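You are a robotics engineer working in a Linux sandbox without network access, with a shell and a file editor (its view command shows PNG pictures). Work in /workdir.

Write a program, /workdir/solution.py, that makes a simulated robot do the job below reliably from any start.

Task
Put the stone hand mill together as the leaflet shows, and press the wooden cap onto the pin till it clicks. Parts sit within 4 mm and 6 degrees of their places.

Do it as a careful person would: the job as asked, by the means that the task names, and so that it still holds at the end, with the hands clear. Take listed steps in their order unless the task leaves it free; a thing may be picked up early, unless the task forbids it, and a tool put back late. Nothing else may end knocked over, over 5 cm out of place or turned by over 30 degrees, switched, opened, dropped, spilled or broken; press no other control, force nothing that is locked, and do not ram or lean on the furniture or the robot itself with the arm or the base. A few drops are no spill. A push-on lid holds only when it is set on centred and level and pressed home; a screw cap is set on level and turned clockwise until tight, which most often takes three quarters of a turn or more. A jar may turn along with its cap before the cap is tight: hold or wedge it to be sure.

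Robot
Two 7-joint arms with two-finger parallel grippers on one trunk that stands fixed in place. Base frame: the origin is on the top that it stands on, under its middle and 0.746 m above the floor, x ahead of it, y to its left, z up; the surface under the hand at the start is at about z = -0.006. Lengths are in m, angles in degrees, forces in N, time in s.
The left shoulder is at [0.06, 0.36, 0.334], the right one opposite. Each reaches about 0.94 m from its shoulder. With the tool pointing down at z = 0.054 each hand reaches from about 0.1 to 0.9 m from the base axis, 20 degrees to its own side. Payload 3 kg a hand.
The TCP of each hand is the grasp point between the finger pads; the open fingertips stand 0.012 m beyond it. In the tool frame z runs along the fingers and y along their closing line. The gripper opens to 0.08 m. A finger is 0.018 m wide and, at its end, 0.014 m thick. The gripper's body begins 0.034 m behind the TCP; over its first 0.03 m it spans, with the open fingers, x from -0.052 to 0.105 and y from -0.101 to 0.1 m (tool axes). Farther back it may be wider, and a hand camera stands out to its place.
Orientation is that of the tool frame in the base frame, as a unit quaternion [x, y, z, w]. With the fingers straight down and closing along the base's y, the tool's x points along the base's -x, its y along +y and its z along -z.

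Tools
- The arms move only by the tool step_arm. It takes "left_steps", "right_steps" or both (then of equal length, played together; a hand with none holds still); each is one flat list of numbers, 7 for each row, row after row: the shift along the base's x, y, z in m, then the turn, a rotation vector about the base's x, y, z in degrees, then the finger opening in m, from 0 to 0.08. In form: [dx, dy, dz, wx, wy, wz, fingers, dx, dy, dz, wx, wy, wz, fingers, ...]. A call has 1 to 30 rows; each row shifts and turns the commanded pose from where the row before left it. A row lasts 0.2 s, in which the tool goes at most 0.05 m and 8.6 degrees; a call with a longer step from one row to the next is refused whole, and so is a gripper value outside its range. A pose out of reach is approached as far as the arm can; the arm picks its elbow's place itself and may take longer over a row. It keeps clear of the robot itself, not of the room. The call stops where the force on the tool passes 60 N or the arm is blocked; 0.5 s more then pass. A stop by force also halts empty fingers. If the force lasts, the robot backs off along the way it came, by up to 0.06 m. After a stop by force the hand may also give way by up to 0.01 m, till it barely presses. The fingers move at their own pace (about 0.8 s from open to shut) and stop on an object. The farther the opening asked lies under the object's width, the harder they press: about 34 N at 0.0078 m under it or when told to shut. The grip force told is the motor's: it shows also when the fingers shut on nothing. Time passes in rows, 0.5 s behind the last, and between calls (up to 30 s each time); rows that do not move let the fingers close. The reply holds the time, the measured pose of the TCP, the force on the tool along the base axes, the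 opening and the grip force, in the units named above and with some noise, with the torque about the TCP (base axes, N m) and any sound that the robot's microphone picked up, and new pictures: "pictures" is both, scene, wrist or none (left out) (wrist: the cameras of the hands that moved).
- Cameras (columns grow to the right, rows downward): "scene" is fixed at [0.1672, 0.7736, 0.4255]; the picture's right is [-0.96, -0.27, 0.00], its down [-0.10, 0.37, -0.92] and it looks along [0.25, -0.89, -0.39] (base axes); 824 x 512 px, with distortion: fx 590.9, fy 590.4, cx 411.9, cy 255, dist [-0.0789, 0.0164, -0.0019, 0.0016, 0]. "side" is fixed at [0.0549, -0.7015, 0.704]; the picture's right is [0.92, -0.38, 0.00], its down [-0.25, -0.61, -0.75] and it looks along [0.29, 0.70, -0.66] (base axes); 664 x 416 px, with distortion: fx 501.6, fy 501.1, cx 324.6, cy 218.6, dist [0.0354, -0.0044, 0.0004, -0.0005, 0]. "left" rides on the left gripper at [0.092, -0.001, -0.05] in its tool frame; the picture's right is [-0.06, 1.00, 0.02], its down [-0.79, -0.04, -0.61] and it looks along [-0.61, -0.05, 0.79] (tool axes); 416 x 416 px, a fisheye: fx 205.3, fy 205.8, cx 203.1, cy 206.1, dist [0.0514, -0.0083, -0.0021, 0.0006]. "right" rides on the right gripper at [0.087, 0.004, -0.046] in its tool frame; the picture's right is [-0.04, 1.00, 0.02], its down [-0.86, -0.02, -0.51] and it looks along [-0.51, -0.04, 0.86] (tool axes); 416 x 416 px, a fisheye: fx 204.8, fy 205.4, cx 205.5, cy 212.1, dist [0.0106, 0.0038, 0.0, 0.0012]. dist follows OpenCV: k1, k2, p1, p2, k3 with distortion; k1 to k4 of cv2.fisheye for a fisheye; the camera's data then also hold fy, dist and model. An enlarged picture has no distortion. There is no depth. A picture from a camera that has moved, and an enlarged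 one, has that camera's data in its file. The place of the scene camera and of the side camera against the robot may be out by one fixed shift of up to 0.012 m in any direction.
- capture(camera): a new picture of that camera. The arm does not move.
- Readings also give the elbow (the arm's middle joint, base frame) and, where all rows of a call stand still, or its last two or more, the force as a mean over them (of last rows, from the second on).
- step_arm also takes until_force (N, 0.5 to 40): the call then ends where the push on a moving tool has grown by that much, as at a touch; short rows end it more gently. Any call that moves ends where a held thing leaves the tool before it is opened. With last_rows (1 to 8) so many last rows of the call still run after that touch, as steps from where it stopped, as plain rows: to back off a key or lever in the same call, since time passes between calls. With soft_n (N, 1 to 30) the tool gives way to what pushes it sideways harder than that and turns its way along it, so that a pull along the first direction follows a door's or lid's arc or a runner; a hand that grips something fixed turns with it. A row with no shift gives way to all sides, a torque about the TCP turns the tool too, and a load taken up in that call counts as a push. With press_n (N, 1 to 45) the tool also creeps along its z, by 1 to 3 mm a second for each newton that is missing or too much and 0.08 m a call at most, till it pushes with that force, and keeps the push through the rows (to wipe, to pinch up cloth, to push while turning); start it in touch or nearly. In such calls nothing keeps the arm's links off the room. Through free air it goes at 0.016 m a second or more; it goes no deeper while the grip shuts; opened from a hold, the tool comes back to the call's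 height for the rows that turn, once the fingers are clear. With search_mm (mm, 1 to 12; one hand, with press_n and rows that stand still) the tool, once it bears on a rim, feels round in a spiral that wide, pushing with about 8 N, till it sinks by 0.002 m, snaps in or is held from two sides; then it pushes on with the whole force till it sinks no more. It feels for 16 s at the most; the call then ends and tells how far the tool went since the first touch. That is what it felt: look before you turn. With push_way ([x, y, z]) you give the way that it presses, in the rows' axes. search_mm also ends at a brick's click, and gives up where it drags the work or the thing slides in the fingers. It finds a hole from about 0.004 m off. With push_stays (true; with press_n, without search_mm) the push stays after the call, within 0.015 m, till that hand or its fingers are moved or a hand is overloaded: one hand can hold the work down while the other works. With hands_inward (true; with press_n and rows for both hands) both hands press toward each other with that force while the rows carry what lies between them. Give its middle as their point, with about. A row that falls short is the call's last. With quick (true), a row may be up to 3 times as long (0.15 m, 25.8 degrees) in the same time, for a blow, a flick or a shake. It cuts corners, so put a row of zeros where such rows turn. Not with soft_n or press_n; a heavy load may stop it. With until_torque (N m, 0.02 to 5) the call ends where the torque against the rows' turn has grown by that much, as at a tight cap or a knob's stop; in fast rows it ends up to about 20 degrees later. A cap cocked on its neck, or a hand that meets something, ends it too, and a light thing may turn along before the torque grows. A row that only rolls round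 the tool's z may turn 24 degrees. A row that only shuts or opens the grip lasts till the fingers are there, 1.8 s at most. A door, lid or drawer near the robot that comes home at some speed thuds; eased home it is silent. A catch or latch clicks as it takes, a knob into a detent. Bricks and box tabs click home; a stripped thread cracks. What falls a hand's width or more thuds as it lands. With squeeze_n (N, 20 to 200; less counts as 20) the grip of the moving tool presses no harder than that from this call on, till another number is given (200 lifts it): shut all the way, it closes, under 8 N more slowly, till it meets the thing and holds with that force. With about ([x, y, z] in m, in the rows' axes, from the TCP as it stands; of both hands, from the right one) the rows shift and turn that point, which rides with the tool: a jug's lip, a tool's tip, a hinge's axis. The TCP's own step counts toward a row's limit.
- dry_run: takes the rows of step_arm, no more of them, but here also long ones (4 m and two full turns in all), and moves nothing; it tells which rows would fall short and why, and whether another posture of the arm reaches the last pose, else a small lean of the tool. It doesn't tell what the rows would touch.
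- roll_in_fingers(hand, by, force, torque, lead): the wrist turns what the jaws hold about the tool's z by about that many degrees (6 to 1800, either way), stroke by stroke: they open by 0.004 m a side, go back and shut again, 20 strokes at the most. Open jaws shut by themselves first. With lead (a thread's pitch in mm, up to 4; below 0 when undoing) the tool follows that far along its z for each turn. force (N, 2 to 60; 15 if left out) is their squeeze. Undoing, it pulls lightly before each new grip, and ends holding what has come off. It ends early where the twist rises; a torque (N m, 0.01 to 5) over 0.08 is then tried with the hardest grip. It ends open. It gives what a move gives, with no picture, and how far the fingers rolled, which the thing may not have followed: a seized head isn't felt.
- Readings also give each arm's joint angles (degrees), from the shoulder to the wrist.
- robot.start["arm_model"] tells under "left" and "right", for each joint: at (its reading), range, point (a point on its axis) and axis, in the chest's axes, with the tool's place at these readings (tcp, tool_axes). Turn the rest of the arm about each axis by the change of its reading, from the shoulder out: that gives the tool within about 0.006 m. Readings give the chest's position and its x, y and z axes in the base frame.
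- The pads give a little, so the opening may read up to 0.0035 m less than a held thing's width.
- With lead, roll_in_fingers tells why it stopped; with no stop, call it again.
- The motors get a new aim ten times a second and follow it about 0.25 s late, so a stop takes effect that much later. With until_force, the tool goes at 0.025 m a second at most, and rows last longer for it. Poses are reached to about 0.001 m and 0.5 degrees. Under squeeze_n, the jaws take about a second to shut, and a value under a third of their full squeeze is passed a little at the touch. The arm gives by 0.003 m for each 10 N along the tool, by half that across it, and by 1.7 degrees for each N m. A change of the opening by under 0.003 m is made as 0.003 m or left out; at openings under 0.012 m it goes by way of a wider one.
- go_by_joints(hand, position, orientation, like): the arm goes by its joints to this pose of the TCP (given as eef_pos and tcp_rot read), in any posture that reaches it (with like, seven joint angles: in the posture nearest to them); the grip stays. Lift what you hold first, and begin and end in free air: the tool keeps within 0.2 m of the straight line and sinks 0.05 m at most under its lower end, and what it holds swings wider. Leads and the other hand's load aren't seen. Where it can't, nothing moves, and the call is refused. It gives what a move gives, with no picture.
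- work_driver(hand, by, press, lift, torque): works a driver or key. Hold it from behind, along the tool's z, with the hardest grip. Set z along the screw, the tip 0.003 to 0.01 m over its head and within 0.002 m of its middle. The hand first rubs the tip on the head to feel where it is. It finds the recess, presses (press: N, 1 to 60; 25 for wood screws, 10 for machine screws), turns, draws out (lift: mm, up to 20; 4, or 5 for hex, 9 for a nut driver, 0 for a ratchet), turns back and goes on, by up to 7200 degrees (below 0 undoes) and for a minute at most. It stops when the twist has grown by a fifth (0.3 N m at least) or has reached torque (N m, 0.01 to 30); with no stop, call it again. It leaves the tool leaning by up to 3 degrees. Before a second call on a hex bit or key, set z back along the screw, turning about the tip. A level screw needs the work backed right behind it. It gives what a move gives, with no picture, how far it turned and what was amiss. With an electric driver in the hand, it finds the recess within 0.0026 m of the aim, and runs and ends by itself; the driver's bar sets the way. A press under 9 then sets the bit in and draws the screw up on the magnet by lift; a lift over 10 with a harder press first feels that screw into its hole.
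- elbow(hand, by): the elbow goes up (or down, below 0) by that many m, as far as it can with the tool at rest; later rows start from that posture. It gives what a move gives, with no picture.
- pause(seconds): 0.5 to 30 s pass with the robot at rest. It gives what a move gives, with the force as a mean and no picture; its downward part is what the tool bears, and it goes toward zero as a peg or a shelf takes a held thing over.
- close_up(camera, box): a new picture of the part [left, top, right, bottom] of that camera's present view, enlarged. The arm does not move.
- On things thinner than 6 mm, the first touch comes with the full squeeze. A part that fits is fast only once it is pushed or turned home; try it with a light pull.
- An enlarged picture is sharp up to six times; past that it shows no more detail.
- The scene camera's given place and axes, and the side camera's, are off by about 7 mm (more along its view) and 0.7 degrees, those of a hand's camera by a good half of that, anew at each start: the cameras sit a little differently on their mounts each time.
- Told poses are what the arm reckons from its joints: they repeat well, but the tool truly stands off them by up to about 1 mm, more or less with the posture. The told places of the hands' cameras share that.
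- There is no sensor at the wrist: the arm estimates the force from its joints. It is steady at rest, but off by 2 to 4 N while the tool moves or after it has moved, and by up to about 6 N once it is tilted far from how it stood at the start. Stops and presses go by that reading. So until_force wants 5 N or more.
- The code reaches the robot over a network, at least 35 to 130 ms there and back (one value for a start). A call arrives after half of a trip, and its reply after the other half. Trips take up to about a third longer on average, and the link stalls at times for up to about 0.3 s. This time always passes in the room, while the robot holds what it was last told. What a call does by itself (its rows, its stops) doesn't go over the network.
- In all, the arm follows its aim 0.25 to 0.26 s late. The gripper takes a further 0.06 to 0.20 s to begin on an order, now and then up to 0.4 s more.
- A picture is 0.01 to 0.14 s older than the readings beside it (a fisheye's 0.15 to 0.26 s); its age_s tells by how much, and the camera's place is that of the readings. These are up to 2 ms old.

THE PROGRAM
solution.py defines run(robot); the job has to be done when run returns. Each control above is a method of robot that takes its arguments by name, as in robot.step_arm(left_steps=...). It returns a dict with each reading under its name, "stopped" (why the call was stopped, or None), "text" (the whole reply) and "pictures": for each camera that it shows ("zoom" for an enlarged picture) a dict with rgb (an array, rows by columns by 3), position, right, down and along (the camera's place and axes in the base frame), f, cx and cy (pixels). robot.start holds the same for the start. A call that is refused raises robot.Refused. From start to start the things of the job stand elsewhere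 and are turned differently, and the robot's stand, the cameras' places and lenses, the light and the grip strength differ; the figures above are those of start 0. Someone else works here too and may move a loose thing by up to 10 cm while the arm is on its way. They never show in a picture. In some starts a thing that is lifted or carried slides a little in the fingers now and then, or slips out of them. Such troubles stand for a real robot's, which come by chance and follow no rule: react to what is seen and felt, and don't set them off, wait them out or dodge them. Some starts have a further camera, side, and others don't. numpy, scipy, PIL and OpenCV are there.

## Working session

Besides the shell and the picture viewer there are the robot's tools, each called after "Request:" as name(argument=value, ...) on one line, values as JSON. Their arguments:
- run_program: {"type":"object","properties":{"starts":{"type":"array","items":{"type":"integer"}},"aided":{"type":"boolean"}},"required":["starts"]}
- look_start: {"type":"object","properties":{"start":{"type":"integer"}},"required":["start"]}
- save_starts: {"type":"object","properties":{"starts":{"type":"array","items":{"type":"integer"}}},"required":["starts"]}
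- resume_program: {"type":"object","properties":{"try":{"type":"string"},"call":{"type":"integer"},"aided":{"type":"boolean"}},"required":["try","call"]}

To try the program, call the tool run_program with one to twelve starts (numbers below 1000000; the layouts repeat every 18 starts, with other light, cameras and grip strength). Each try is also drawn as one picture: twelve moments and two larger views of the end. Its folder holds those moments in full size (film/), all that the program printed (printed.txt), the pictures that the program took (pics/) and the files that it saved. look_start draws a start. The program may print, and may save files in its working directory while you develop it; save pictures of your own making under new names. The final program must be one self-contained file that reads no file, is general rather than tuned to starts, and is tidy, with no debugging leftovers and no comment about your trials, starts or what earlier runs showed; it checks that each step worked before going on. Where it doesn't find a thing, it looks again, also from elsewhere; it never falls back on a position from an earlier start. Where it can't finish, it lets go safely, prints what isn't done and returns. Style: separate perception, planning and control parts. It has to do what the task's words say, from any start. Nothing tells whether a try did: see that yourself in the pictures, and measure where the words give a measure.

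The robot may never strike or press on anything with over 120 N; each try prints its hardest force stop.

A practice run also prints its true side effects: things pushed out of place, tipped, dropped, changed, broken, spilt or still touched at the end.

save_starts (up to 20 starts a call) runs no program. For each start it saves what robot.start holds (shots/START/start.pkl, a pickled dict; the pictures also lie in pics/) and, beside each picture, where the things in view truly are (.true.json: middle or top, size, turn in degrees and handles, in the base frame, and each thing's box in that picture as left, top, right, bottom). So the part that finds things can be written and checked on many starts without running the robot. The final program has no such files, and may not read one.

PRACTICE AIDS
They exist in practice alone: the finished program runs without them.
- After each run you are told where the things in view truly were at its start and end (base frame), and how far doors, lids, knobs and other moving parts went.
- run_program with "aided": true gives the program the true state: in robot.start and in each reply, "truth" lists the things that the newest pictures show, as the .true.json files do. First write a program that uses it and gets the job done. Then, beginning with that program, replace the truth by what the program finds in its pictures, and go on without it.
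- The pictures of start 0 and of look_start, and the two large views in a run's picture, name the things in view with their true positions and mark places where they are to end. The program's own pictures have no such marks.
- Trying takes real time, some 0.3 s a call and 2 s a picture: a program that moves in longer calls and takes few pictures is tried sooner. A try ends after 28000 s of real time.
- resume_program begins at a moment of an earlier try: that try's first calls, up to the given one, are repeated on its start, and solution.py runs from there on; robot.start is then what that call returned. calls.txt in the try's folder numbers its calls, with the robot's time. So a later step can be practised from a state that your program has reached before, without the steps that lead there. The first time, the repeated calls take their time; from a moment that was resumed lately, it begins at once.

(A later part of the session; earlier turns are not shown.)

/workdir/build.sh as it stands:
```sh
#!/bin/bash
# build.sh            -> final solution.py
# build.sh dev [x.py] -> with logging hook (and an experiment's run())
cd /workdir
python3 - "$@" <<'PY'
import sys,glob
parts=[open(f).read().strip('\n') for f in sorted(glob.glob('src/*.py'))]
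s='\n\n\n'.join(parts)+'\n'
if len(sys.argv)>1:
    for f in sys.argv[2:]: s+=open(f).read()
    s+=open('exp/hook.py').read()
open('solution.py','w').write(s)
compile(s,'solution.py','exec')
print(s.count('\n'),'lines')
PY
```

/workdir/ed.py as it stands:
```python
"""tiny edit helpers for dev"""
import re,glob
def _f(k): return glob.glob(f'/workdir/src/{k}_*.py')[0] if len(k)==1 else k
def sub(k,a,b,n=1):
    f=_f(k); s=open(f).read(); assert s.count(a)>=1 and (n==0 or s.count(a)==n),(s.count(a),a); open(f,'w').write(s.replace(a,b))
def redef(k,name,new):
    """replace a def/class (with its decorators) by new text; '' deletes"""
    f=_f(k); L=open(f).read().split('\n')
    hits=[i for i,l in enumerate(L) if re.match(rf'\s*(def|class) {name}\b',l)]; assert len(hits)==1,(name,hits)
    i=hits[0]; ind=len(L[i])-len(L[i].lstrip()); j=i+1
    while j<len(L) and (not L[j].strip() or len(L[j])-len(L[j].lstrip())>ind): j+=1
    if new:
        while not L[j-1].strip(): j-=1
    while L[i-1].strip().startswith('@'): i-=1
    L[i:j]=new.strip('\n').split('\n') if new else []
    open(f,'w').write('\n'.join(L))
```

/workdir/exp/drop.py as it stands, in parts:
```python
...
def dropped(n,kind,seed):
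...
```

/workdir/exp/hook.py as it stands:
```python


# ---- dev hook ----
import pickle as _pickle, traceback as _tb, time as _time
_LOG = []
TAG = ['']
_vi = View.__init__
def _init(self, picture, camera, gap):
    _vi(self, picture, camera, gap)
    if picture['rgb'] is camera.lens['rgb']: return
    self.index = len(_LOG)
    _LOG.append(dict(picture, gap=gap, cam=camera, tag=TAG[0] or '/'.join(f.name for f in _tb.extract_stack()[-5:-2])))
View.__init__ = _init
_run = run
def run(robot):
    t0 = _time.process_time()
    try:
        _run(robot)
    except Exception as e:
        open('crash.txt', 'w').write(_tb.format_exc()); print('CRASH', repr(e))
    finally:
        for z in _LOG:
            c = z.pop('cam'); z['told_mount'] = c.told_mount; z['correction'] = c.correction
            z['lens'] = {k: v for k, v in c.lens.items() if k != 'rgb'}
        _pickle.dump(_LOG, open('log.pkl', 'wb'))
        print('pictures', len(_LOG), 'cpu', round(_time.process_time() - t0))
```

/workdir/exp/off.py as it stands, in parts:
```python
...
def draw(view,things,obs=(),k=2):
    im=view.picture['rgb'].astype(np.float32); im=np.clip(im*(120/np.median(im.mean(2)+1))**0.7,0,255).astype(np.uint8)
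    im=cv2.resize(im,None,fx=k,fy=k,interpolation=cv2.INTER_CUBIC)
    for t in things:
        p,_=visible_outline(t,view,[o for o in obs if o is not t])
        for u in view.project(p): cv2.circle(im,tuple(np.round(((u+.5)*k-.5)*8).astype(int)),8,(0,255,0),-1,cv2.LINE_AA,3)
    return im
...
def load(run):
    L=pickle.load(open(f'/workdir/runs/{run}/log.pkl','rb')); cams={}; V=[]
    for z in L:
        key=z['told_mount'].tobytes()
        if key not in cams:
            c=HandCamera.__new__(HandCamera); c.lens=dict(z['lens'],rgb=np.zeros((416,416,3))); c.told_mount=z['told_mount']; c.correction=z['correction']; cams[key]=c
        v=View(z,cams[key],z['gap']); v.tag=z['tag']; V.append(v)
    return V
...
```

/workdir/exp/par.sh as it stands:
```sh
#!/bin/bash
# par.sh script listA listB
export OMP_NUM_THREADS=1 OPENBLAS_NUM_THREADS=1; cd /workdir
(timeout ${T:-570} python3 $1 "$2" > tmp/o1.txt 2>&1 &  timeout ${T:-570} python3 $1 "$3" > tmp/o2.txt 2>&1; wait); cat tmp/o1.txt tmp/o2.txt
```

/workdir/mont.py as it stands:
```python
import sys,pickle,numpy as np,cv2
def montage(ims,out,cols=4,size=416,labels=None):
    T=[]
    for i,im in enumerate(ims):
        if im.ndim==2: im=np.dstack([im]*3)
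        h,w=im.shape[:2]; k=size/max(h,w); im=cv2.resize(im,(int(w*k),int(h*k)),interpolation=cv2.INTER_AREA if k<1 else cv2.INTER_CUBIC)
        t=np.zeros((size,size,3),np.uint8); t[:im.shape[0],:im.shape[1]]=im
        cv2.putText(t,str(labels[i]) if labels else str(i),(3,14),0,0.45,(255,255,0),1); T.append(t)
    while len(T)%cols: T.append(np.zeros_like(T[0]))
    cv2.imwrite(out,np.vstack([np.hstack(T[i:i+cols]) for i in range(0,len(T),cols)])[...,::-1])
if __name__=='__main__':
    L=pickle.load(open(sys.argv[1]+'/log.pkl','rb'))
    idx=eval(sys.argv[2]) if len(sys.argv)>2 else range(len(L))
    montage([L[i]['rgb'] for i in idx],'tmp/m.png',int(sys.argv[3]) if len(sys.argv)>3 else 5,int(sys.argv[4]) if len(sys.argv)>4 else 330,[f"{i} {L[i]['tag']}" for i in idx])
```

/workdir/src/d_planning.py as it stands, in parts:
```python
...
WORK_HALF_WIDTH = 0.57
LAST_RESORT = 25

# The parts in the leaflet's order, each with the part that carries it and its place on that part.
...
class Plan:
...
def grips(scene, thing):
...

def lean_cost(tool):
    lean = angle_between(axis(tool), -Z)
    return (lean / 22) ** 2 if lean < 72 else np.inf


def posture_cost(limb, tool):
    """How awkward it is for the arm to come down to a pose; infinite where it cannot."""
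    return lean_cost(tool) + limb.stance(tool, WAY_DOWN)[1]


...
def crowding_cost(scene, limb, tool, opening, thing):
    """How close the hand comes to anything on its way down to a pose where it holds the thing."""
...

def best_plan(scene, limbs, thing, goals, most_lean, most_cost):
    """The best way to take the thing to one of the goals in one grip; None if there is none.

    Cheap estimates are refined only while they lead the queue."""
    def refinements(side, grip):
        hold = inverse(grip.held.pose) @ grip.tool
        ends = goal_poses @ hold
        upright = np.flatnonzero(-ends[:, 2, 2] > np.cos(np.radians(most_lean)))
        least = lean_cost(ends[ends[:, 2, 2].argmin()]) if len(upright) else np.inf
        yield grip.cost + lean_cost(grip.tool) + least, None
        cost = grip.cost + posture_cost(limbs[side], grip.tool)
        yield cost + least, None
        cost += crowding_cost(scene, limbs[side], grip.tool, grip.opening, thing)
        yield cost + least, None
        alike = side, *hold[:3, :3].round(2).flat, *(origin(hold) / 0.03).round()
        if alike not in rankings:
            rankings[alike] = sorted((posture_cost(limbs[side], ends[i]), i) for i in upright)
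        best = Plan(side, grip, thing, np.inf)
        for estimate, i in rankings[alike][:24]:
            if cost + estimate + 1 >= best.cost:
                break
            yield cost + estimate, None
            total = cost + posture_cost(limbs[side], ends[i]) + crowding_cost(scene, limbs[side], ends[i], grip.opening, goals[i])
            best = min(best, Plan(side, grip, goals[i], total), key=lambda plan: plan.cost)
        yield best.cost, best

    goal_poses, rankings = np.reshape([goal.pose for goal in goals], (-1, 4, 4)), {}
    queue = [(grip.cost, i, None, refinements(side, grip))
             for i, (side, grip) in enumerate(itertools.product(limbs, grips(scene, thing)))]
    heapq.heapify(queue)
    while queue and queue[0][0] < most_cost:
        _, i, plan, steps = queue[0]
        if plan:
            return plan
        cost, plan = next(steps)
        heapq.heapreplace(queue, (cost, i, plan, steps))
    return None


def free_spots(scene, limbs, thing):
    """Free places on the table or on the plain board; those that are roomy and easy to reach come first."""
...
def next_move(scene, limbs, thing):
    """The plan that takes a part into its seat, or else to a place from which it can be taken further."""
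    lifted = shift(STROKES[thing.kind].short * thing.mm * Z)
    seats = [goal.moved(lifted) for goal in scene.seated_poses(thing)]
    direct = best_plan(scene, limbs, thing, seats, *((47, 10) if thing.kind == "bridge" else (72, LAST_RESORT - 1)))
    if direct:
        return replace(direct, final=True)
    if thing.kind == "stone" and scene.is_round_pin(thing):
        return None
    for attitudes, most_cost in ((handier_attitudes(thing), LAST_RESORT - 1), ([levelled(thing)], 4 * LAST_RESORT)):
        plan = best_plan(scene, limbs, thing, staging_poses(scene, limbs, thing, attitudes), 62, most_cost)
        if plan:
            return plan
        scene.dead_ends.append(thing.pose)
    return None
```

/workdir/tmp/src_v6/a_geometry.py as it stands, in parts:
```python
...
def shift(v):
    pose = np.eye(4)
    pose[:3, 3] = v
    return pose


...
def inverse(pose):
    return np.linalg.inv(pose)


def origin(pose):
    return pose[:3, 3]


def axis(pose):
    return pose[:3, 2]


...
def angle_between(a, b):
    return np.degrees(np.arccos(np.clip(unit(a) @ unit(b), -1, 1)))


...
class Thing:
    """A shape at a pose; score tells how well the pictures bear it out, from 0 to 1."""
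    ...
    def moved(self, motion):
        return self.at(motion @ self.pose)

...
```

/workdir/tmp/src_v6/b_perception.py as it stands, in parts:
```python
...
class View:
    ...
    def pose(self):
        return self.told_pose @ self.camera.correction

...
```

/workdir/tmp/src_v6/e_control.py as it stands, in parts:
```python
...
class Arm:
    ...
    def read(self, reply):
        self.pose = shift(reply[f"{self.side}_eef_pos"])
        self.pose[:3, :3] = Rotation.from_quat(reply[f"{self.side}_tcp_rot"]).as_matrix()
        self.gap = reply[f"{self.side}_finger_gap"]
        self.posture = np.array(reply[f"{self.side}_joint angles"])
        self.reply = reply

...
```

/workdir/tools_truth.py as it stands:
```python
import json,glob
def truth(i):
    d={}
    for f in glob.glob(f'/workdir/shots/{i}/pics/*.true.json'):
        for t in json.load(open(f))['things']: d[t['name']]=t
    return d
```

```bash
cd /workdir && cat > tmp/b108.py <<'E'
exec(open('exp/off.py').read())
V=load('040_start108')
b=Thing(*V[76].picture['fits'][0]); b2=b.moved(shift(np.array([-0.0513,-0.0093,0])))
ims=[draw(V[i],[b],[b]) for i in (77,78,79)]+[draw(V[79],[b2],[b2])]
import cv2
for f in ('05_383s','06_598s'):
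    ims.append(cv2.imread(f'runs/040_start108/film/{f}.png')[...,::-1].copy())
montage(ims,'tmp/m.png',3,430)
E
python3 tmp/b108.py; grep -h "no longer\|not where\|has moved" runs/0[23]*/printed.txt | sort | uniq -c; grep -l "base" runs/0[23]*/printed.txt | tail -20
```

```text
      8 Trouble: the bridge is no longer where it was.
     10 Trouble: the cap is no longer where it was.
      1 Trouble: the handle is no longer where it was.
      1 Trouble: the pin is no longer where it was.
      4 Trouble: the stone is no longer where it was.
runs/039_start114/printed.txtTraceback (most recent call last):
  File "/workdir/tmp/b108.py", line 3, in <module>
    b=Thing(*V[76].picture['fits'][0]); b2=b.moved(shift(np.array([-0.0513,-0.0093,0])))
             ~~~~~~~~~~~~~^^^^^^^^
KeyError: 'fits'
```

View /workdir/tmp/m.png

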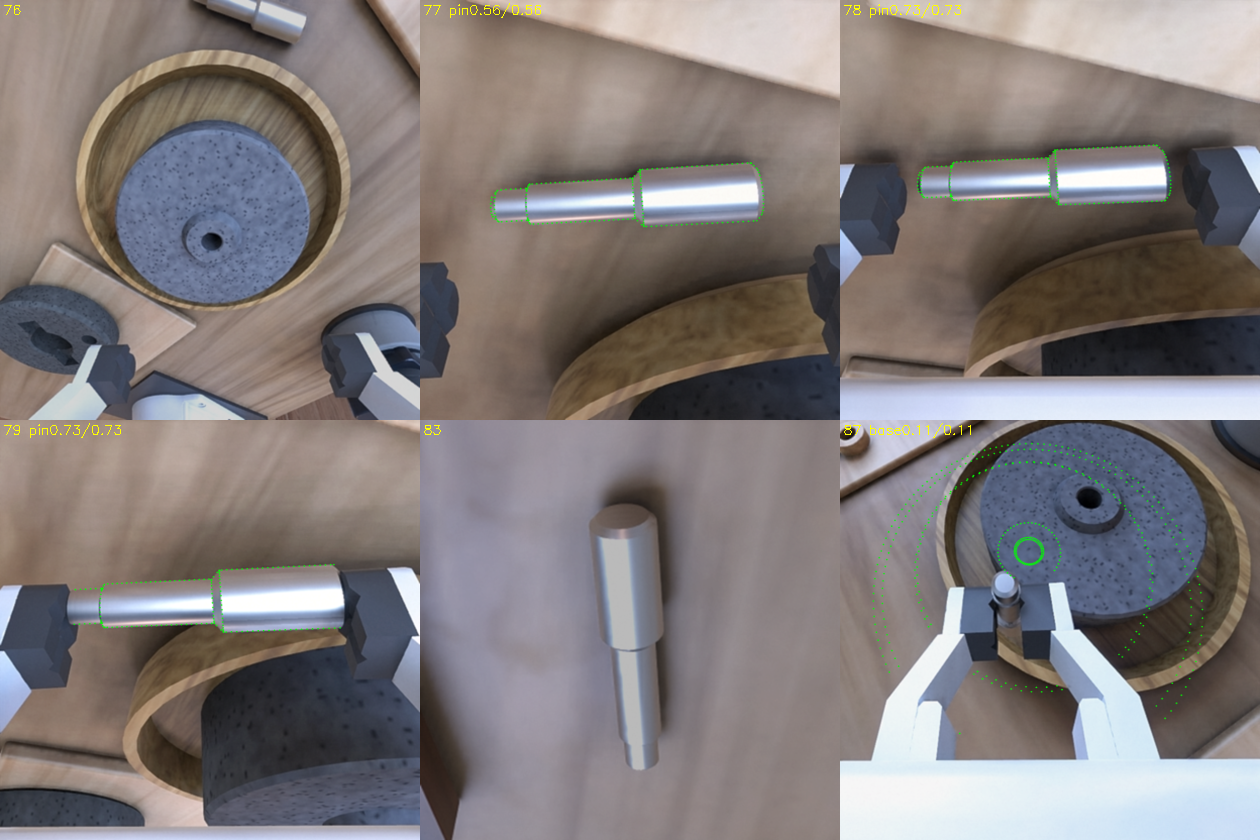

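```bash
cd /workdir && cat > tmp/b108.py <<'E'
exec(open('exp/off.py').read())
V=load('040_start108')
b=Thing(*V[87].picture['fits'][0]); b=b.moved(shift(np.array([0.2612,-0.0053,0.0221])-b.middle)); b2=b.moved(shift(np.array([-0.0513,-0.0093,0])))
ims=[draw(V[i],[b],[b]) for i in (77,78,79)]+[draw(V[i],[b2],[b2]) for i in (77,78,79)]
montage(ims,'tmp/m.png',3,400)
E
python3 tmp/b108.py && echo ok
```

```text
ok
```

View /workdir/tmp/m.png

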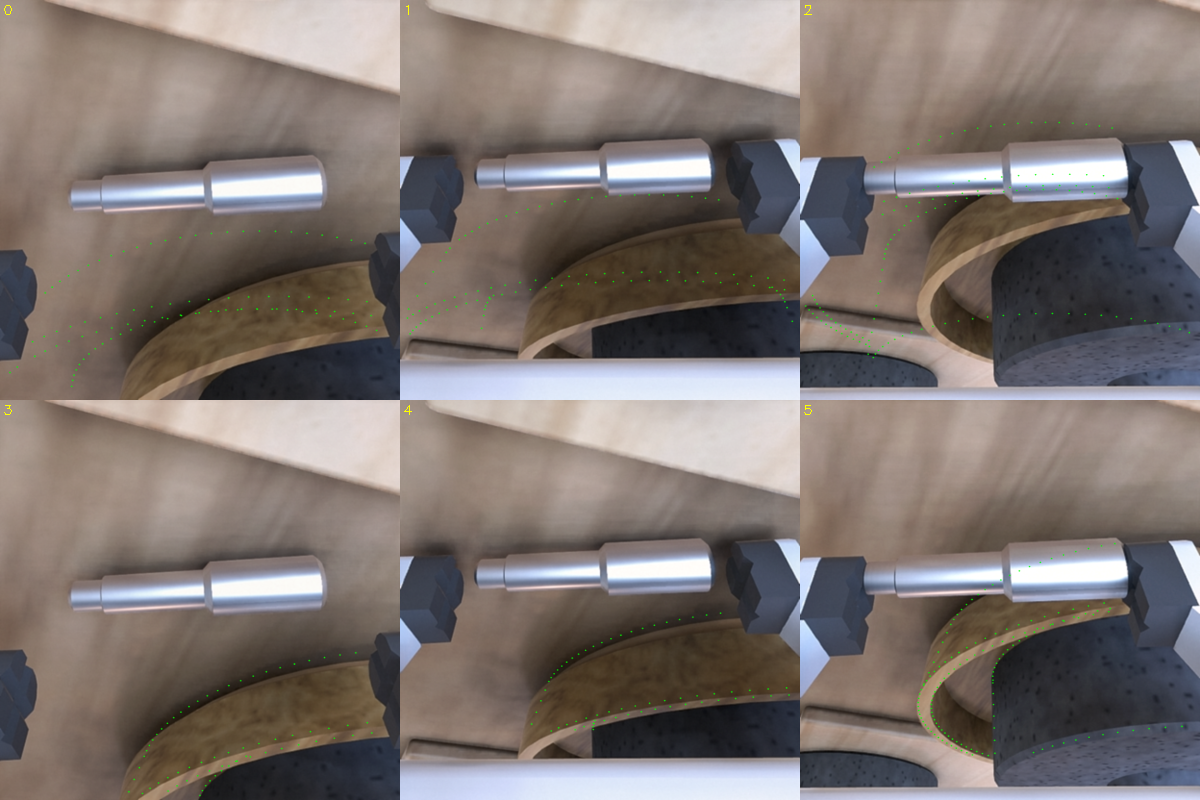

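```bash
cd /workdir && cat > tmp/mem.py <<'E'
_n=__name__; __name__='x'
exec(open('exp/drop.py').read())
import resource
for kind,n,seed in eval(sys.argv[1]):
    sc,t=dropped(n,kind,seed); t0=time.time(); p=next_move(sc,limbs,t)
    print(kind,n,seed,round(t.tilt),len(grips(sc,t)),p and (p.side,round(p.cost,2),p.final),round(time.time()-t0,1),'s',resource.getrusage(0).ru_maxrss//1024,'MB',flush=True)
E
head -c 900 exp/drop.py; ./build.sh; exp/par.sh tmp/mem.py "[('pin',n,0) for n in range(6)]" "[('bridge',n,0) for n in range(8)]+[('cap',n,0) for n in range(4)]"
```

```text
exec(open('exp/sim.py').read().split("if __name__")[0])
def dropped(n,kind,seed):
    rng=np.random.default_rng([n,seed]); sc=mkscene(n)
    for k in SEATS:
        if k==kind: break
        sc.add(sc.things[k].at(sc.seat(k)))
    t0=sc.things[kind]; base=sc.things['base']
    while True:
        tilt={'pin':[90],'handle':[86],'cap':[0,90,90,180],'bridge':[0]}[kind]
        R=turn(rng.uniform(0,360)*Z)@turn(rng.choice(tilt)*Y)@turn((kind=='bridge')*rng.choice([0,90])*X)
        p=t0.middle+rng.uniform(0,0.5)*(base.middle-t0.middle)+apply(turn(rng.uniform(0,360)*Z),X)*rng.uniform(0.02,0.13); p[2]=sc.table
        if length((p-base.middle)[:2])<0.085: continue
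        t=t0.at(R); on=[b for b in sc.others() if b.kind in('rack','board') and b.distance(p+5*MM*Z)<0]
        if on: p[2]+=10*on[0].mm
        steps=[(0,0)]+[(d,a) for d in np.arange(1,50,1.5) for a in range(0,360,30)]
        for 2129 lines
pin 0 0 90 9360 ('left', np.float64(17.81), True) 3.3 s 179 MB
pin 1 0 90 9360 ('left', np.float64(19.95), True) 4.3 s 184 MB
pin 2 0 90 5590 None 27.5 s 319 MB
pin 3 0 90 9620 ('left', np.float64(7.55), False) 23.1 s 475 MB
pin 4 0 90 8840 ('left', np.float64(2.75), False) 20.6 s 475 MB
pin 5 0 90 8190 ('left', np.float64(1.48), False) 15.0 s 475 MB
bridge 0 0 90 13000 ('right', np.float64(22.44), False) 14.5 s 477 MB
bridge 1 0 90 13000 ('left', np.float64(18.83), False) 15.0 s 477 MB
bridge 2 0 0 13000 ('right', np.float64(2.78), True) 1.2 s 477 MB
bridge 3 0 0 13000 ('left', np.float64(2.61), True) 1.2 s 477 MB
bridge 4 0 0 13000 ('left', np.float64(6.77), False) 9.2 s 477 MB
bridge 5 0 0 12480 ('right', np.float64(10.0), True) 7.0 s 477 MB
bridge 6 0 90 12480 ('right', np.float64(15.57), False) 8.1 s 477 MB
bridge 7 0 90 12480 ('left', np.float64(15.86), False) 6.4 s 477 MB
cap 0 0 90 7020 None 23.5 s 477 MB
cap 1 0 180 6240 ('right', np.float64(42.17), False) 41.1 s 754 MB
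cap 2 0 0 6240 ('left', np.float64(11.54), True) 13.8 s 754 MB
cap 3 0 0 6240 ('left', np.float64(0.91), True) 0.8 s 754 MB
```

```bash
cd /workdir && cat > tmp/e1.py <<'E'
exec(open('ed.py').read())
redef('d','lean_cost','''
def lean_cost(tool, most_lean=MOST_LEAN):
    lean = angle_between(axis(tool), -Z)
    return (lean / 22) ** 2 if lean < most_lean else np.inf
''')
sub('d','LAST_RESORT = 25\n','MOST_LEAN = 72\nLAST_RESORT = 25\n')
sub('d','(47, 10) if thing.kind == "bridge" else (72, LAST_RESORT - 1)','(47, 10) if thing.kind == "bridge" else (MOST_LEAN, LAST_RESORT - 1)')
redef('d','best_plan','''
def best_plan(scene, limbs, thing, goals, most_lean, most_cost):
    """The best way to take the thing to one of the goals in one grip; None if there is none.

    Cheap estimates are refined only while they lead the queue."""
    def easiest_goals(side, hold):
        alike = side, *hold[:3, :3].round(2).flat, *(origin(hold) / 0.03).round()
        if alike not in rankings:
            upright = np.flatnonzero(-goal_ups @ axis(hold) > np.cos(np.radians(most_lean)))
            rankings[alike] = sorted((posture_cost(limbs[side], goals[i].pose @ hold), i) for i in upright)[:24]
        return rankings[alike]

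    def refinements(side, grip):
        limb, hold = limbs[side], inverse(grip.held.pose) @ grip.tool
        least = lean_cost(goals[np.argmin(goal_ups @ axis(hold))].pose @ hold, most_lean)
        yield grip.cost + lean_cost(grip.tool) + least, None
        cost = grip.cost + posture_cost(limb, grip.tool)
        yield cost + least, None
        cost += crowding_cost(scene, limb, grip.tool, grip.opening, thing)
        yield cost + least, None
        best = Plan(side, grip, thing, np.inf)
        for estimate, i in easiest_goals(side, hold):
            if cost + estimate + 1 >= best.cost:
                break
            yield cost + estimate, None
            end = goals[i].pose @ hold
            total = cost + posture_cost(limb, end) + crowding_cost(scene, limb, end, grip.opening, goals[i])
            best = min(best, Plan(side, grip, goals[i], total), key=lambda plan: plan.cost)
        yield best.cost, best

    goal_ups, rankings = np.array([goal.pose[2, :3] for goal in goals]), {}
    queue = [(grip.cost, i, None, refinements(side, grip))
             for i, (side, grip) in enumerate(itertools.product(limbs, grips(scene, thing)))]
    heapq.heapify(queue)
    while goals and queue and queue[0][0] < most_cost:
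        _, i, plan, steps = heapq.heappop(queue)
        if plan:
            return plan
        cost, plan = next(steps)
        if cost < most_cost:
            heapq.heappush(queue, (cost, i, plan, steps))
    return None
''')
sub('d','''    direct = best_plan(scene, limbs, thing, seats, *((47, 10) if thing.kind == "bridge" else (MOST_LEAN, LAST_RESORT - 1)))
''','''    most_lean, most_cost = (47, 10) if thing.kind == "bridge" else (MOST_LEAN, LAST_RESORT - 1)
    direct = best_plan(scene, limbs, thing, seats, most_lean, most_cost)
''')
sub('exp/hook.py',"print('pictures', len(_LOG), 'cpu', round(_time.process_time() - t0))","import resource as _r; print('pictures', len(_LOG), 'cpu', round(_time.process_time() - t0), 'MB', _r.getrusage(0).ru_maxrss // 1024, 'of which log', sum(z['rgb'].nbytes for z in _LOG) >> 20)")
E
python3 tmp/e1.py; ./build.sh; exp/par.sh tmp/mem.py "[('pin',n,0) for n in range(6)]" "[('bridge',n,0) for n in range(8)]+[('cap',n,0) for n in range(4)]"; ls -la runs/040_start108/log.pkl
```

```text
2135 lines
pin 0 0 90 9360 ('left', np.float64(17.81), True) 3.3 s 114 MB
pin 1 0 90 9360 ('left', np.float64(19.95), True) 4.3 s 114 MB
pin 2 0 90 5590 None 27.4 s 119 MB
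pin 3 0 90 9620 ('left', np.float64(7.55), False) 23.6 s 119 MB
pin 4 0 90 8840 ('left', np.float64(2.75), False) 21.0 s 120 MB
pin 5 0 90 8190 ('left', np.float64(1.48), False) 14.4 s 120 MB
bridge 0 0 90 13000 ('right', np.float64(22.44), False) 14.6 s 120 MB
bridge 1 0 90 13000 ('left', np.float64(18.83), False) 15.0 s 126 MB
bridge 2 0 0 13000 ('right', np.float64(2.78), True) 1.2 s 126 MB
bridge 3 0 0 13000 ('left', np.float64(2.61), True) 1.1 s 126 MB
bridge 4 0 0 13000 ('left', np.float64(6.77), False) 9.3 s 126 MB
bridge 5 0 0 12480 ('right', np.float64(10.0), True) 7.0 s 126 MB
bridge 6 0 90 12480 ('right', np.float64(15.57), False) 8.2 s 126 MB
bridge 7 0 90 12480 ('left', np.float64(15.86), False) 6.5 s 126 MB
cap 0 0 90 7020 None 24.1 s 126 MB
cap 1 0 180 6240 ('right', np.float64(42.17), False) 39.7 s 126 MB
cap 2 0 0 6240 ('left', np.float64(11.54), True) 13.5 s 126 MB
cap 3 0 0 6240 ('left', np.float64(0.91), True) 0.8 s 126 MB
-rw-r--r-- 1 agent agent 125022414 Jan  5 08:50 runs/040_start108/log.pkl
```

```bash
cd /workdir && grep -B7 "did not get down" runs/040_start100/trace.txt | cut -c1-200 | head -36; grep "choose" runs/040_start100/trace.txt | cut -c1-170; echo; grep -B7 "did not get down" runs/040_start107/trace.txt runs/040_start115/trace.txt -h | cut -c1-200 | grep -v "J \|^--"
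```

```text
[378s c218 p55] > grasp right pin([ 378.9 -178.2    3.9] y168 t90.3 q0.70)
[411s c219 p55]     r  ask [0. 0. 0.] err [-0.  -0.5 -0.2] z 172.3 F [ 1.1 -1.7  0.5] gap 71.8  
[412s c220 p55]     r J 1.7s dq 0 [  30   -6   -1  162    0   24 -101] ask [ 64.3 -99.7 -39.1] err [-0.1 -0.6 -0.4] z 133.0 F [ 0.1 -0.1  0.3] gap 71.8  
[414s c221 p55]     r  ask [  0.    0.2 -98. ] err [ 0.1 -0.7  2.1] z 37.3 F [-1.5 -2.2  9.3] gap 71.6  
[414s c223 p56]   track pin([ 379.6 -177.9    3.7] y168 t90.3 q0.79) 0.2s
[417s c224 p56]     r  ask [ 0.6  1.  -2.2] err [-0.1 -0.1 -2.2] z 32.9 F [ 0.4 -0.9  1.8] gap 71.8  
[420s c225 p56]     r {'until_force': 8} ask [  0.1   0.1 -21.2] err [0.4 0.2 7.1] z 18.8 F [-0.1 -0.8  1.9] gap 71.8  stopped in row 12 (right hand): force
[420s c225 p56] !! the fingers did not get down beside the pin
--
[481s c248 p62]     r J 33.9s dq 1 [ 25 -20  -2 134  -1  66 -36] ask [ 152.1 -109.6  195.2] err [-0.4  0.5 -0.5] z 367.3 F [1.4 0.5 0.7] gap 79.8  
[483s c249 p62]     r J 1.6s dq 0 [ -2 -28   2 109   1  99  -1] ask [ -26.8 -172.2  216.5] err [-0.3 -0.3  0.4] z 584.5 F [0.7 0.5 0.1] gap 79.8  
[485s c250 p62]     l J 6.2s dq 3 [ 34   3   1 104   1  78   9] ask [  76.8 -257.4 -187. ] err [ 0.1 -0.2 -0. ] z 397.1 F [-3.   2.1 -0.6] gap 72.0  
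[487s c251 p62]     l J 1.7s dq 1 [ 60  33  -2 100   3  58   8] ask [-136.9 -219.1 -262.2] err [-0.2 -0.1 -0.2] z 134.7 F [-2.8  1.3  0.8] gap 72.0  
[489s c252 p62]     l  ask [  0.1   0.  -98.6] err [-0.   0.2  0.2] z 36.4 F [-0.5  0.1 -0.1] gap 72.0  
[491s c255 p63]     l  ask [ 0.  -0.1 -0.1] err [-0.1  0.2  0.2] z 36.4 F [-1.4  0.8 -1.1] gap 72.0  
[494s c256 p63]     l {'until_force': 8} ask [  0.   -0.1 -24.9] err [-0.  -0.2  8.6] z 20.0 F [-0.1  3.   1.7] gap 72.0  stopped in row 13 (left hand): force
[494s c256 p63] !! the fingers did not get down beside the pin
--
[562s c282 p69]     r J 1.7s dq 0 [ -2 -28   2 110   1  98  -1] ask [ -26.8 -172.7  215.8] err [-0.2 -0.6  0.4] z 584.5 F [ 1.7 -1.6 -0.3] gap 79.8  
[565s c283 p69]     l J 65.1s dq 3 [ 32   0   3 110  -1  70 -79] ask [  82.8 -256.7 -196. ] err [-0.1 -0.2 -0.3] z 388.0 F [0.3 1.8 1. ] gap 72.0  
[568s c284 p69]     l J 3.0s dq 1 [  57   28    3  110   -2   42 -168] ask [-143.7 -218.5 -254.8] err [-0.2 -0.3 -0.1] z 133.3 F [-1.9  2.5  1.8] gap 72.0  
[570s c285 p69]     l  ask [  0.1   0.1 -98.5] err [ 0.7  0.2 -0.4] z 34.5 F [-1.7  2.2  0.7] gap 72.0  
[570s c288 p70]   track pin([ 378.9 -178.3    3.5] y139 t90.1 q0.75) 0.2s
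[573s c289 p70]     l  ask [-0.2 -0.4  0. ] err [-0.  -0.5  0. ] z 34.8 F [-1.4  2.7  0.4] gap 72.0  
[576s c290 p70]     l {'until_force': 8} ask [  0.    0.2 -23.3] err [0.1 0.2 7.3] z 18.8 F [-1.8  3.4  4.1] gap 72.0  stopped in row 12 (left hand): force
[576s c290 p70] !! the fingers did not get down beside the pin
--
[611s c314 p76] > grasp right pin([ 378.9 -178.1    3.6] y136 t90.2 q0.72)
[644s c315 p76]     r  ask [0. 0. 0.] err [-0.3 -0.2  0.3] z 172.8 F [ 0.6 -0.1 -0.5] gap 71.8  
[646s c316 p76]     r J 2.4s dq 3 [ 31  -9   7 160  11  32  -8] ask [ 39.1 -50.1 -17.4] err [-0.6 -0.2  0.6] z 155.8 F [0.9 0.6 1.5] gap 71.8  
[648s c317 p76]     r J 2.3s dq 5 [  6  -6  22 160  26  31  54] ask [ 26.7 -51.1 -20.5] err [ 0.4 -0.5 -0.4] z 134.5 F [1.2 0.9 0.1] gap 71.8  
[651s c318 p76]     r  ask [ -0.1   0.2 -98.4] err [ 0.2 -0.6  0. ] z 36.4 F [0.1 0.5 1.9] gap 71.8  
[654s c322 p77]     r  ask [-0.1  0.2 -0. ] err [ 0.  -0.7  0.2] z 36.6 F [0.1 0.5 1.8] gap 71.8  
[655s c323 p77]     r {'until_force': 8} ask [ -0.    0.2 -25. ] err [ 0.3 -0.4 23.7] z 35.2 F [-0.8  0.2  1.5] gap 71.8  stopped in row 4 (right hand): force
[655s c323 p77] !! the fingers did not get down beside the pin
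--
[272s c155 p40]   choose Plan(right cost 0.5 grip 0.0 lean 11>11 final -> pin([312.1 -88.1  65.4] y30 t0.0 q0.89)) 0.8s
[378s c218 p55]   choose Plan(right cost 43.5 grip 9.6 lean 0>0 stage -> pin([ 415.  -476.2    3.6] y-9 t90.0 q0.70)) 63.5s
[446s c246 p62]   choose Plan(left cost 42.7 grip 9.6 lean 11>11 stage -> pin([490.  264.9   3.6] y171 t90.0 q0.74)) 30.5s
[527s c280 p69]   choose Plan(left cost 42.8 grip 9.6 lean 0>0 stage -> pin([490.  264.9   3.6] y-9 t90.0 q0.71)) 31.1s
[611s c314 p76]   choose Plan(right cost 43.9 grip 9.6 lean 11>11 stage -> pin([ 490.  -501.7    3.6] y111 t90.0 q0.72)) 35.3s
[686s c344 p86]   choose Plan(left cost 43.3 grip 8.0 lean 33>33 stage -> pin([490.  264.9   3.6] y151 t90.0 q0.65)) 41.3s
[768s c379 p93]   choose Plan(right cost 44.1 grip 9.6 lean 11>11 stage -> pin([ 465.  -425.1    3.6] y-9 t90.0 q0.71)) 32.2s
[838s c409 p100]   choose Plan(left cost 43.1 grip 9.6 lean 11>11 stage -> pin([490.  264.9   3.6] y-9 t90.0 q0.71)) 33.2s
[929s c447 p110]   choose Plan(right cost 44.6 grip 8.0 lean 33>33 stage -> pin([ 465.  -425.1    3.6] y111 t90.0 q0.67)) 31.3s

[386s c232 p61]     r  ask [0. 0. 0.] err [-0.4  0.  -0.2] z 158.1 F [ 0.3  0.8 -2.3] gap 22.3  
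[393s c235 p61]     r  ask [ -0.1  -0.3 -88.6] err [-0.6 -0.3  0.1] z 45.6 F [-0.2 -1.3  1.6] gap 22.3  
[393s c237 p62]   track pin([ 346.1 -507.7   11.6] y180 t90.1 q0.58) 0.3s
[395s c238 p62]     r  ask [ 0.3 -0.1 -0. ] err [ 0.7 -0.  -0.2] z 45.3 F [ 0.7 -0.5  1. ] gap 22.3  
[398s c239 p62]     r {'until_force': 8} ask [ -0.2   0.  -25.4] err [ 1.2 -0.6  8.8] z 28.9 F [-0.2 -1.9  3. ] gap 22.3  stopped in row 13 (right hand): force
[398s c239 p62] !! the fingers did not get down beside the pin
[1121s c637 p154] > grasp right bridge([ 304.6 -493.5   14.9] y142 t90.1 q0.73)
[1138s c638 p154]     r  ask [0. 0. 0.] err [0.  0.1 0.1] z 147.6 F [ 1.2 -0.4 -0.2] gap 30.0  
[1143s c640 p154]     r  ask [  0.1  -0.1 -84. ] err [0.2 0.2 0. ] z 51.2 F [ 1.9 -2.   2.2] gap 30.0  
[1143s c642 p155]   track bridge([ 305.  -493.6   14.9] y141 t90.1 q0.76) 0.1s
[1145s c643 p155]     r  ask [ 0.3 -0.2 -0. ] err [-0.2  0.4  0.3] z 51.4 F [ 1.9 -2.   2.1] gap 30.0  
[1149s c644 p155]     r {'until_force': 8} ask [  0.1  -0.2 -29.9] err [-0.1  0.3  6.4] z 27.8 F [ 0.4 -2.4  3.3] gap 30.0  stopped in row 17 (right hand): force
[1149s c644 p155] !! the fingers did not get down beside the bridge
[472s c265 p65]     l  ask [ -0.   -0.2 -89.6] err [-0.1 -0.1 -0.5] z 40.3 F [-0.4 -0.4  1.5] gap 21.6  head pan, tilt: [14.5, 67.3]
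[472s c268 p66]   track pin([365.7 221.7   7.2] y-132 t90.0 q0.86) 0.2s
[476s c269 p66]     l  ask [0.7 0.  0. ] err [0.1 0.3 0.2] z 40.9 F [-0.3 -0.3  1.1] gap 21.6  head pan, tilt: [14.5, 67.3]
[479s c270 p66]     l {'until_force': 8} ask [ -0.   -0.1 -26.1] err [ 0.8 -0.6 13.7] z 28.3 F [-2.5 -0.2  2.4] gap 21.6  head pan, tilt: [14.5, 67.3] stopped in row 12 (left hand): force
[479s c270 p66] !! the fingers did not get down beside the pin
```

```bash
cd /workdir && cat > tmp/v.py <<'E'
exec(open('exp/off.py').read())
import glob
ims=[];lab=[]
V=load('040_start100')
for i in (50,52,56,77):
    F=[Thing(*f) for f in V[i].picture.get('fits',[])]; ims.append(draw(V[i],F,F)); lab.append(f'100 {i}')
for r,c in (('107',236),('107',641),('107',225),('115',267),('115',258)):
    fs=sorted(glob.glob(f'runs/040_start{r}/pics/*.png')); f=min(fs,key=lambda f:abs(int(re.match(r'\d+',f.split('/')[-1]).group())-c)); ims.append(cv2.imread(f)[...,::-1].copy()); lab.append(r+' '+f.split('/')[-1])
montage(ims,'tmp/m.png',3,400,lab)
E
python3 tmp/v.py; ls runs/040_start115/pics | sed -n 120,140p; grep -v " ask " runs/040_start115/trace.txt | grep -n "board\|rack\|choose\|identify" | cut -c1-170 | head -30;  grep -v " ask " runs/040_start107/trace.txt | grep  "find_board\|choose" | cut -c1-170 | head -30
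```

```text
244_zoom.png
248_zoom.json
248_zoom.png
251_zoom.json
251_zoom.png
258_zoom.json
258_zoom.png
263_zoom.json
263_zoom.png
268_zoom.json
268_zoom.png
276_zoom.json
276_zoom.png
290_zoom.json
290_zoom.png
293_zoom.json
293_zoom.png
296_zoom.json
296_zoom.png
305_zoom.json
305_zoom.png
11:[67s c57 p13]   candidates board([177.  631.3  -4.2] y87 t0.0 q0.39) 4.4s
12:[67s c57 p13]   candidates board([177.  634.3  -4.1] y87 t0.0 q0.38) 0.7s
13:[67s c57 p13]   find_board . 5.6s
16:[92s c67 p16]   identify stone([272.5 354.2  16. ] y180 t0.2 q0.73) 2.7s
20:[147s c115 p28]   candidates board([ 234.  -175.7   -4.2] y3 t0.0 q0.57) 3.8s
21:[147s c115 p28]   find_board rack([ 234.7 -175.2   -4.2] y-87 t0.0 q0.47) 4.7s
24:[173s c124 p31]   identify handle([ 236.3 -306.1   37.1] y1 t0.1 q0.87) 2.1s
27:[201s c135 p34]   identify bridge([348.9 -99.6   1. ] y97 t90.6 q0.86) 5.4s
30:[226s c145 p37]   identify pin([ 277.2 -127.8   33.8] y-1 t0.1 q0.88) 2.8s
33:[246s c154 p40]   identify cap([ 175.7 -108.9   11.7] y-5 t1.0 q0.90) 7.4s
35:[246s c154 p40]   choose Plan(left cost 0.1 grip 0.0 lean 0>0 final -> pin([263.2  66.1  57.3] y15 t0.0 q0.88)) 0.7s
37:[266s c162 p41]   track pin([ 277.6 -127.2   33.7] y1 t0.1 q0.87) 0.2s
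38:[274s c166 p42]   track pin([ 277.6 -126.7   33.5] y2 t0.1 q0.74) 0.2s
48:[310s c198 p49]   candidates board([ 234.  -175.7   -4.2] y3 t0.0 q0.53) 3.8s
49:[310s c198 p49]   find_board rack([ 235.  -176.    -4.2] y-88 t0.0 q0.54) 4.7s
52:[340s c209 p52]   identify pin([366.5 -37.4  -2.1] y-20 t90.1 q0.74) 2.5s
56:[352s c218 p55]   choose Plan(right cost 10.5 grip 5.0 lean 11>11 stage -> pin([365.  220.6  -2.2] y-109 t90.0 q0.74)) 17.7s
58:[378s c224 p56]   track pin([366.9 -37.   -2.1] y-20 t90.1 q0.70) 0.2s
59:[385s c229 p57]   track pin([367.1 -36.8  -2.1] y-21 t90.1 q0.64) 0.2s
69:[429s c260 p65]   identify pin([365.  221.7   7.4] y-132 t90.0 q0.64) 8.9s
71:[429s c260 p65]   choose Plan(left cost 14.2 grip 1.1 lean 22>68 final -> pin([262.7  65.5  57.3] y121 t0.0 q0.64)) 33.9s
73:[472s c268 p66]   track pin([365.7 221.7   7.2] y-132 t90.0 q0.86) 0.2s
76:[494s c282 p72]   identify pin([365.  221.8   7.4] y-114 t90.0 q0.64) 4.3s
80:[511s c293 p75]   choose Plan(left cost 15.5 grip 4.7 lean 44>46 final -> pin([263.2  66.1  57.3] y133 t0.0 q0.64)) 6.6s
82:[526s c299 p76]   track pin([365.4 221.6   7.4] y-114 t90.0 q0.51) 0.2s
83:[534s c303 p77]   track pin([365.5 221.8   7.4] y-114 t90.0 q0.53) 0.1s
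89:[553s c316 p79]   track base([263.3  65.6  19.4] y-2 t0.0 q0.59) 0.4s
97:[582s c341 p86]   choose Plan(right cost 3.4 grip 0.6 lean 0>0 final -> stone([263.1  66.2  62.8] y-140 t0.0 q0.73)) 0.3s
99:[599s c349 p87]   track stone([271.8 352.9  15.8] y180 t0.2 q0.72) 0.3s
100:[606s c354 p88]   track stone([272.2 353.5  15.5] y180 t0.2 q0.72) 0.3s
[66s c57 p13]   find_board rack([ 267.  -495.7   -0.9] y-86 t0.0 q0.56) 5.2s
[229s c148 p37]   find_board board([282.   -3.8  -0.7] y84 t0.0 q0.63) 7.7s
[257s c157 p40]   choose Plan(right cost 4.4 grip 1.1 lean 22>22 final -> pin([ 280.  -225.    61.7] y30 t0.0 q0.91)) 3.0s
[315s c197 p49]   find_board rack([ 267.1 -495.7   -0.9] y-86 t0.0 q0.61) 5.5s
[380s c231 p61]   choose Plan(right cost 13.1 grip 1.2 lean 44>46 final -> pin([ 280.  -224.9   61.7] y-149 t0.0 q0.74)) 1.7s
[432s c264 p68]   choose Plan(right cost 16.0 grip 3.0 lean 55>35 final -> pin([ 280.  -225.    61.7] y-165 t0.0 q0.73)) 3.7s
[518s c313 p79]   choose Plan(left cost 1.7 grip 0.0 lean 0>0 final -> stone([ 280.1 -224.9   67.4] y150 t0.0 q0.81)) 0.9s
[593s c365 p90]   choose Plan(left cost 0.3 grip 0.0 lean 5>0 final -> stone([ 280.  -224.9   67.4] y150 t0.0 q0.75)) 0.1s
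[647s c394 p95]   choose Plan(right cost 6.4 grip 1.0 lean 33>33 stage -> bridge([265.  -24.4  13.4] y-123 t0.0 q0.93)) 4.8s
[712s c433 p102]   choose Plan(left cost 2.4 grip 0.6 lean 0>0 final -> bridge([ 280.1 -223.6   79.4] y-29 t0.2 q0.94)) 1.2s
[770s c474 p111]   find_board rack([278.6  -9.2  -0.9] y-97 t0.0 q0.30) 5.7s
[885s c515 p129]   choose Plan(left cost 12.7 grip 1.0 lean 44>46 stage -> bridge([240.  -24.4  45.8] y141 t90.0 q0.86)) 4.7s
[960s c558 p136]   choose Plan(right cost 12.4 grip 1.0 lean 44>46 stage -> bridge([240.  -24.4  13.4] y-120 t0.0 q0.90)) 14.8s
[1041s c594 p144]   choose Plan(right cost 12.3 grip 1.0 lean 44>46 stage -> bridge([ 315.  -484.4    3. ] y140 t180.0 q0.94)) 13.1s
[1121s c637 p154]   choose Plan(right cost 11.3 grip 0.7 lean 55>35 stage -> bridge([240.  -24.4  45.8] y-17 t90.0 q0.73)) 4.0s
[1184s c668 p161]   choose Plan(right cost 12.1 grip 2.1 lean 44>46 stage -> bridge([240.  -24.4  45.8] y-115 t90.0 q0.78)) 3.9s
```

View /workdir/tmp/m.png

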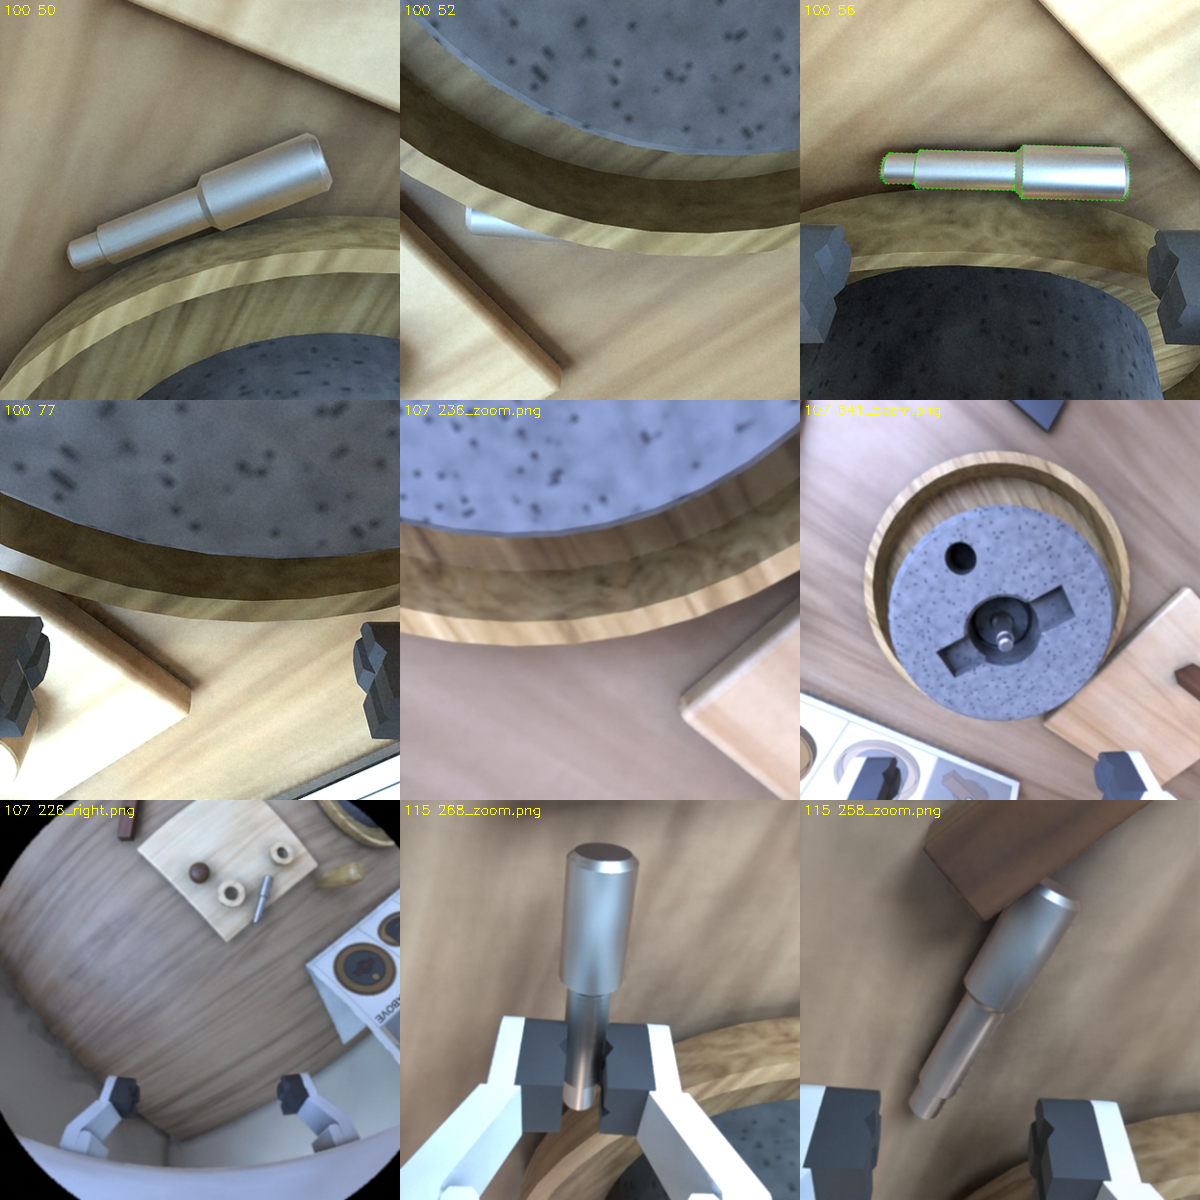

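```bash
cd /workdir && cat > exp/pics.py <<'E'
# python3 exp/pics.py "[(run,[idx..]),..]" cols size  (no log.pkl needed)
exec(open('exp/off.py').read())
import glob
ims=[];lab=[]
for r,idx in eval(sys.argv[1]):
    fs=sorted((f for f in glob.glob(f'runs/{r}/pics/*.png') if '/000_' not in f),key=lambda f:int(re.match(r'\d+',f.split('/')[-1]).group()))[2:]
    for i in idx: ims.append(cv2.imread(fs[i])[...,::-1].copy()); lab.append(f'{r[-3:]} {i}')
montage(ims,'tmp/m.png',int(sys.argv[2]),int(sys.argv[3]),lab)
E
python3 exp/pics.py "[('040_start107',[62,63,155,156]),('040_start115',[66,70,9,11])]" 4 340
```

```text
Traceback (most recent call last):
  File "/workdir/exp/pics.py", line 7, in <module>
    for i in idx: ims.append(cv2.imread(fs[i])[...,::-1].copy()); lab.append(f'{r[-3:]} {i}')
                                        ~~^^^
IndexError: list index out of range
```

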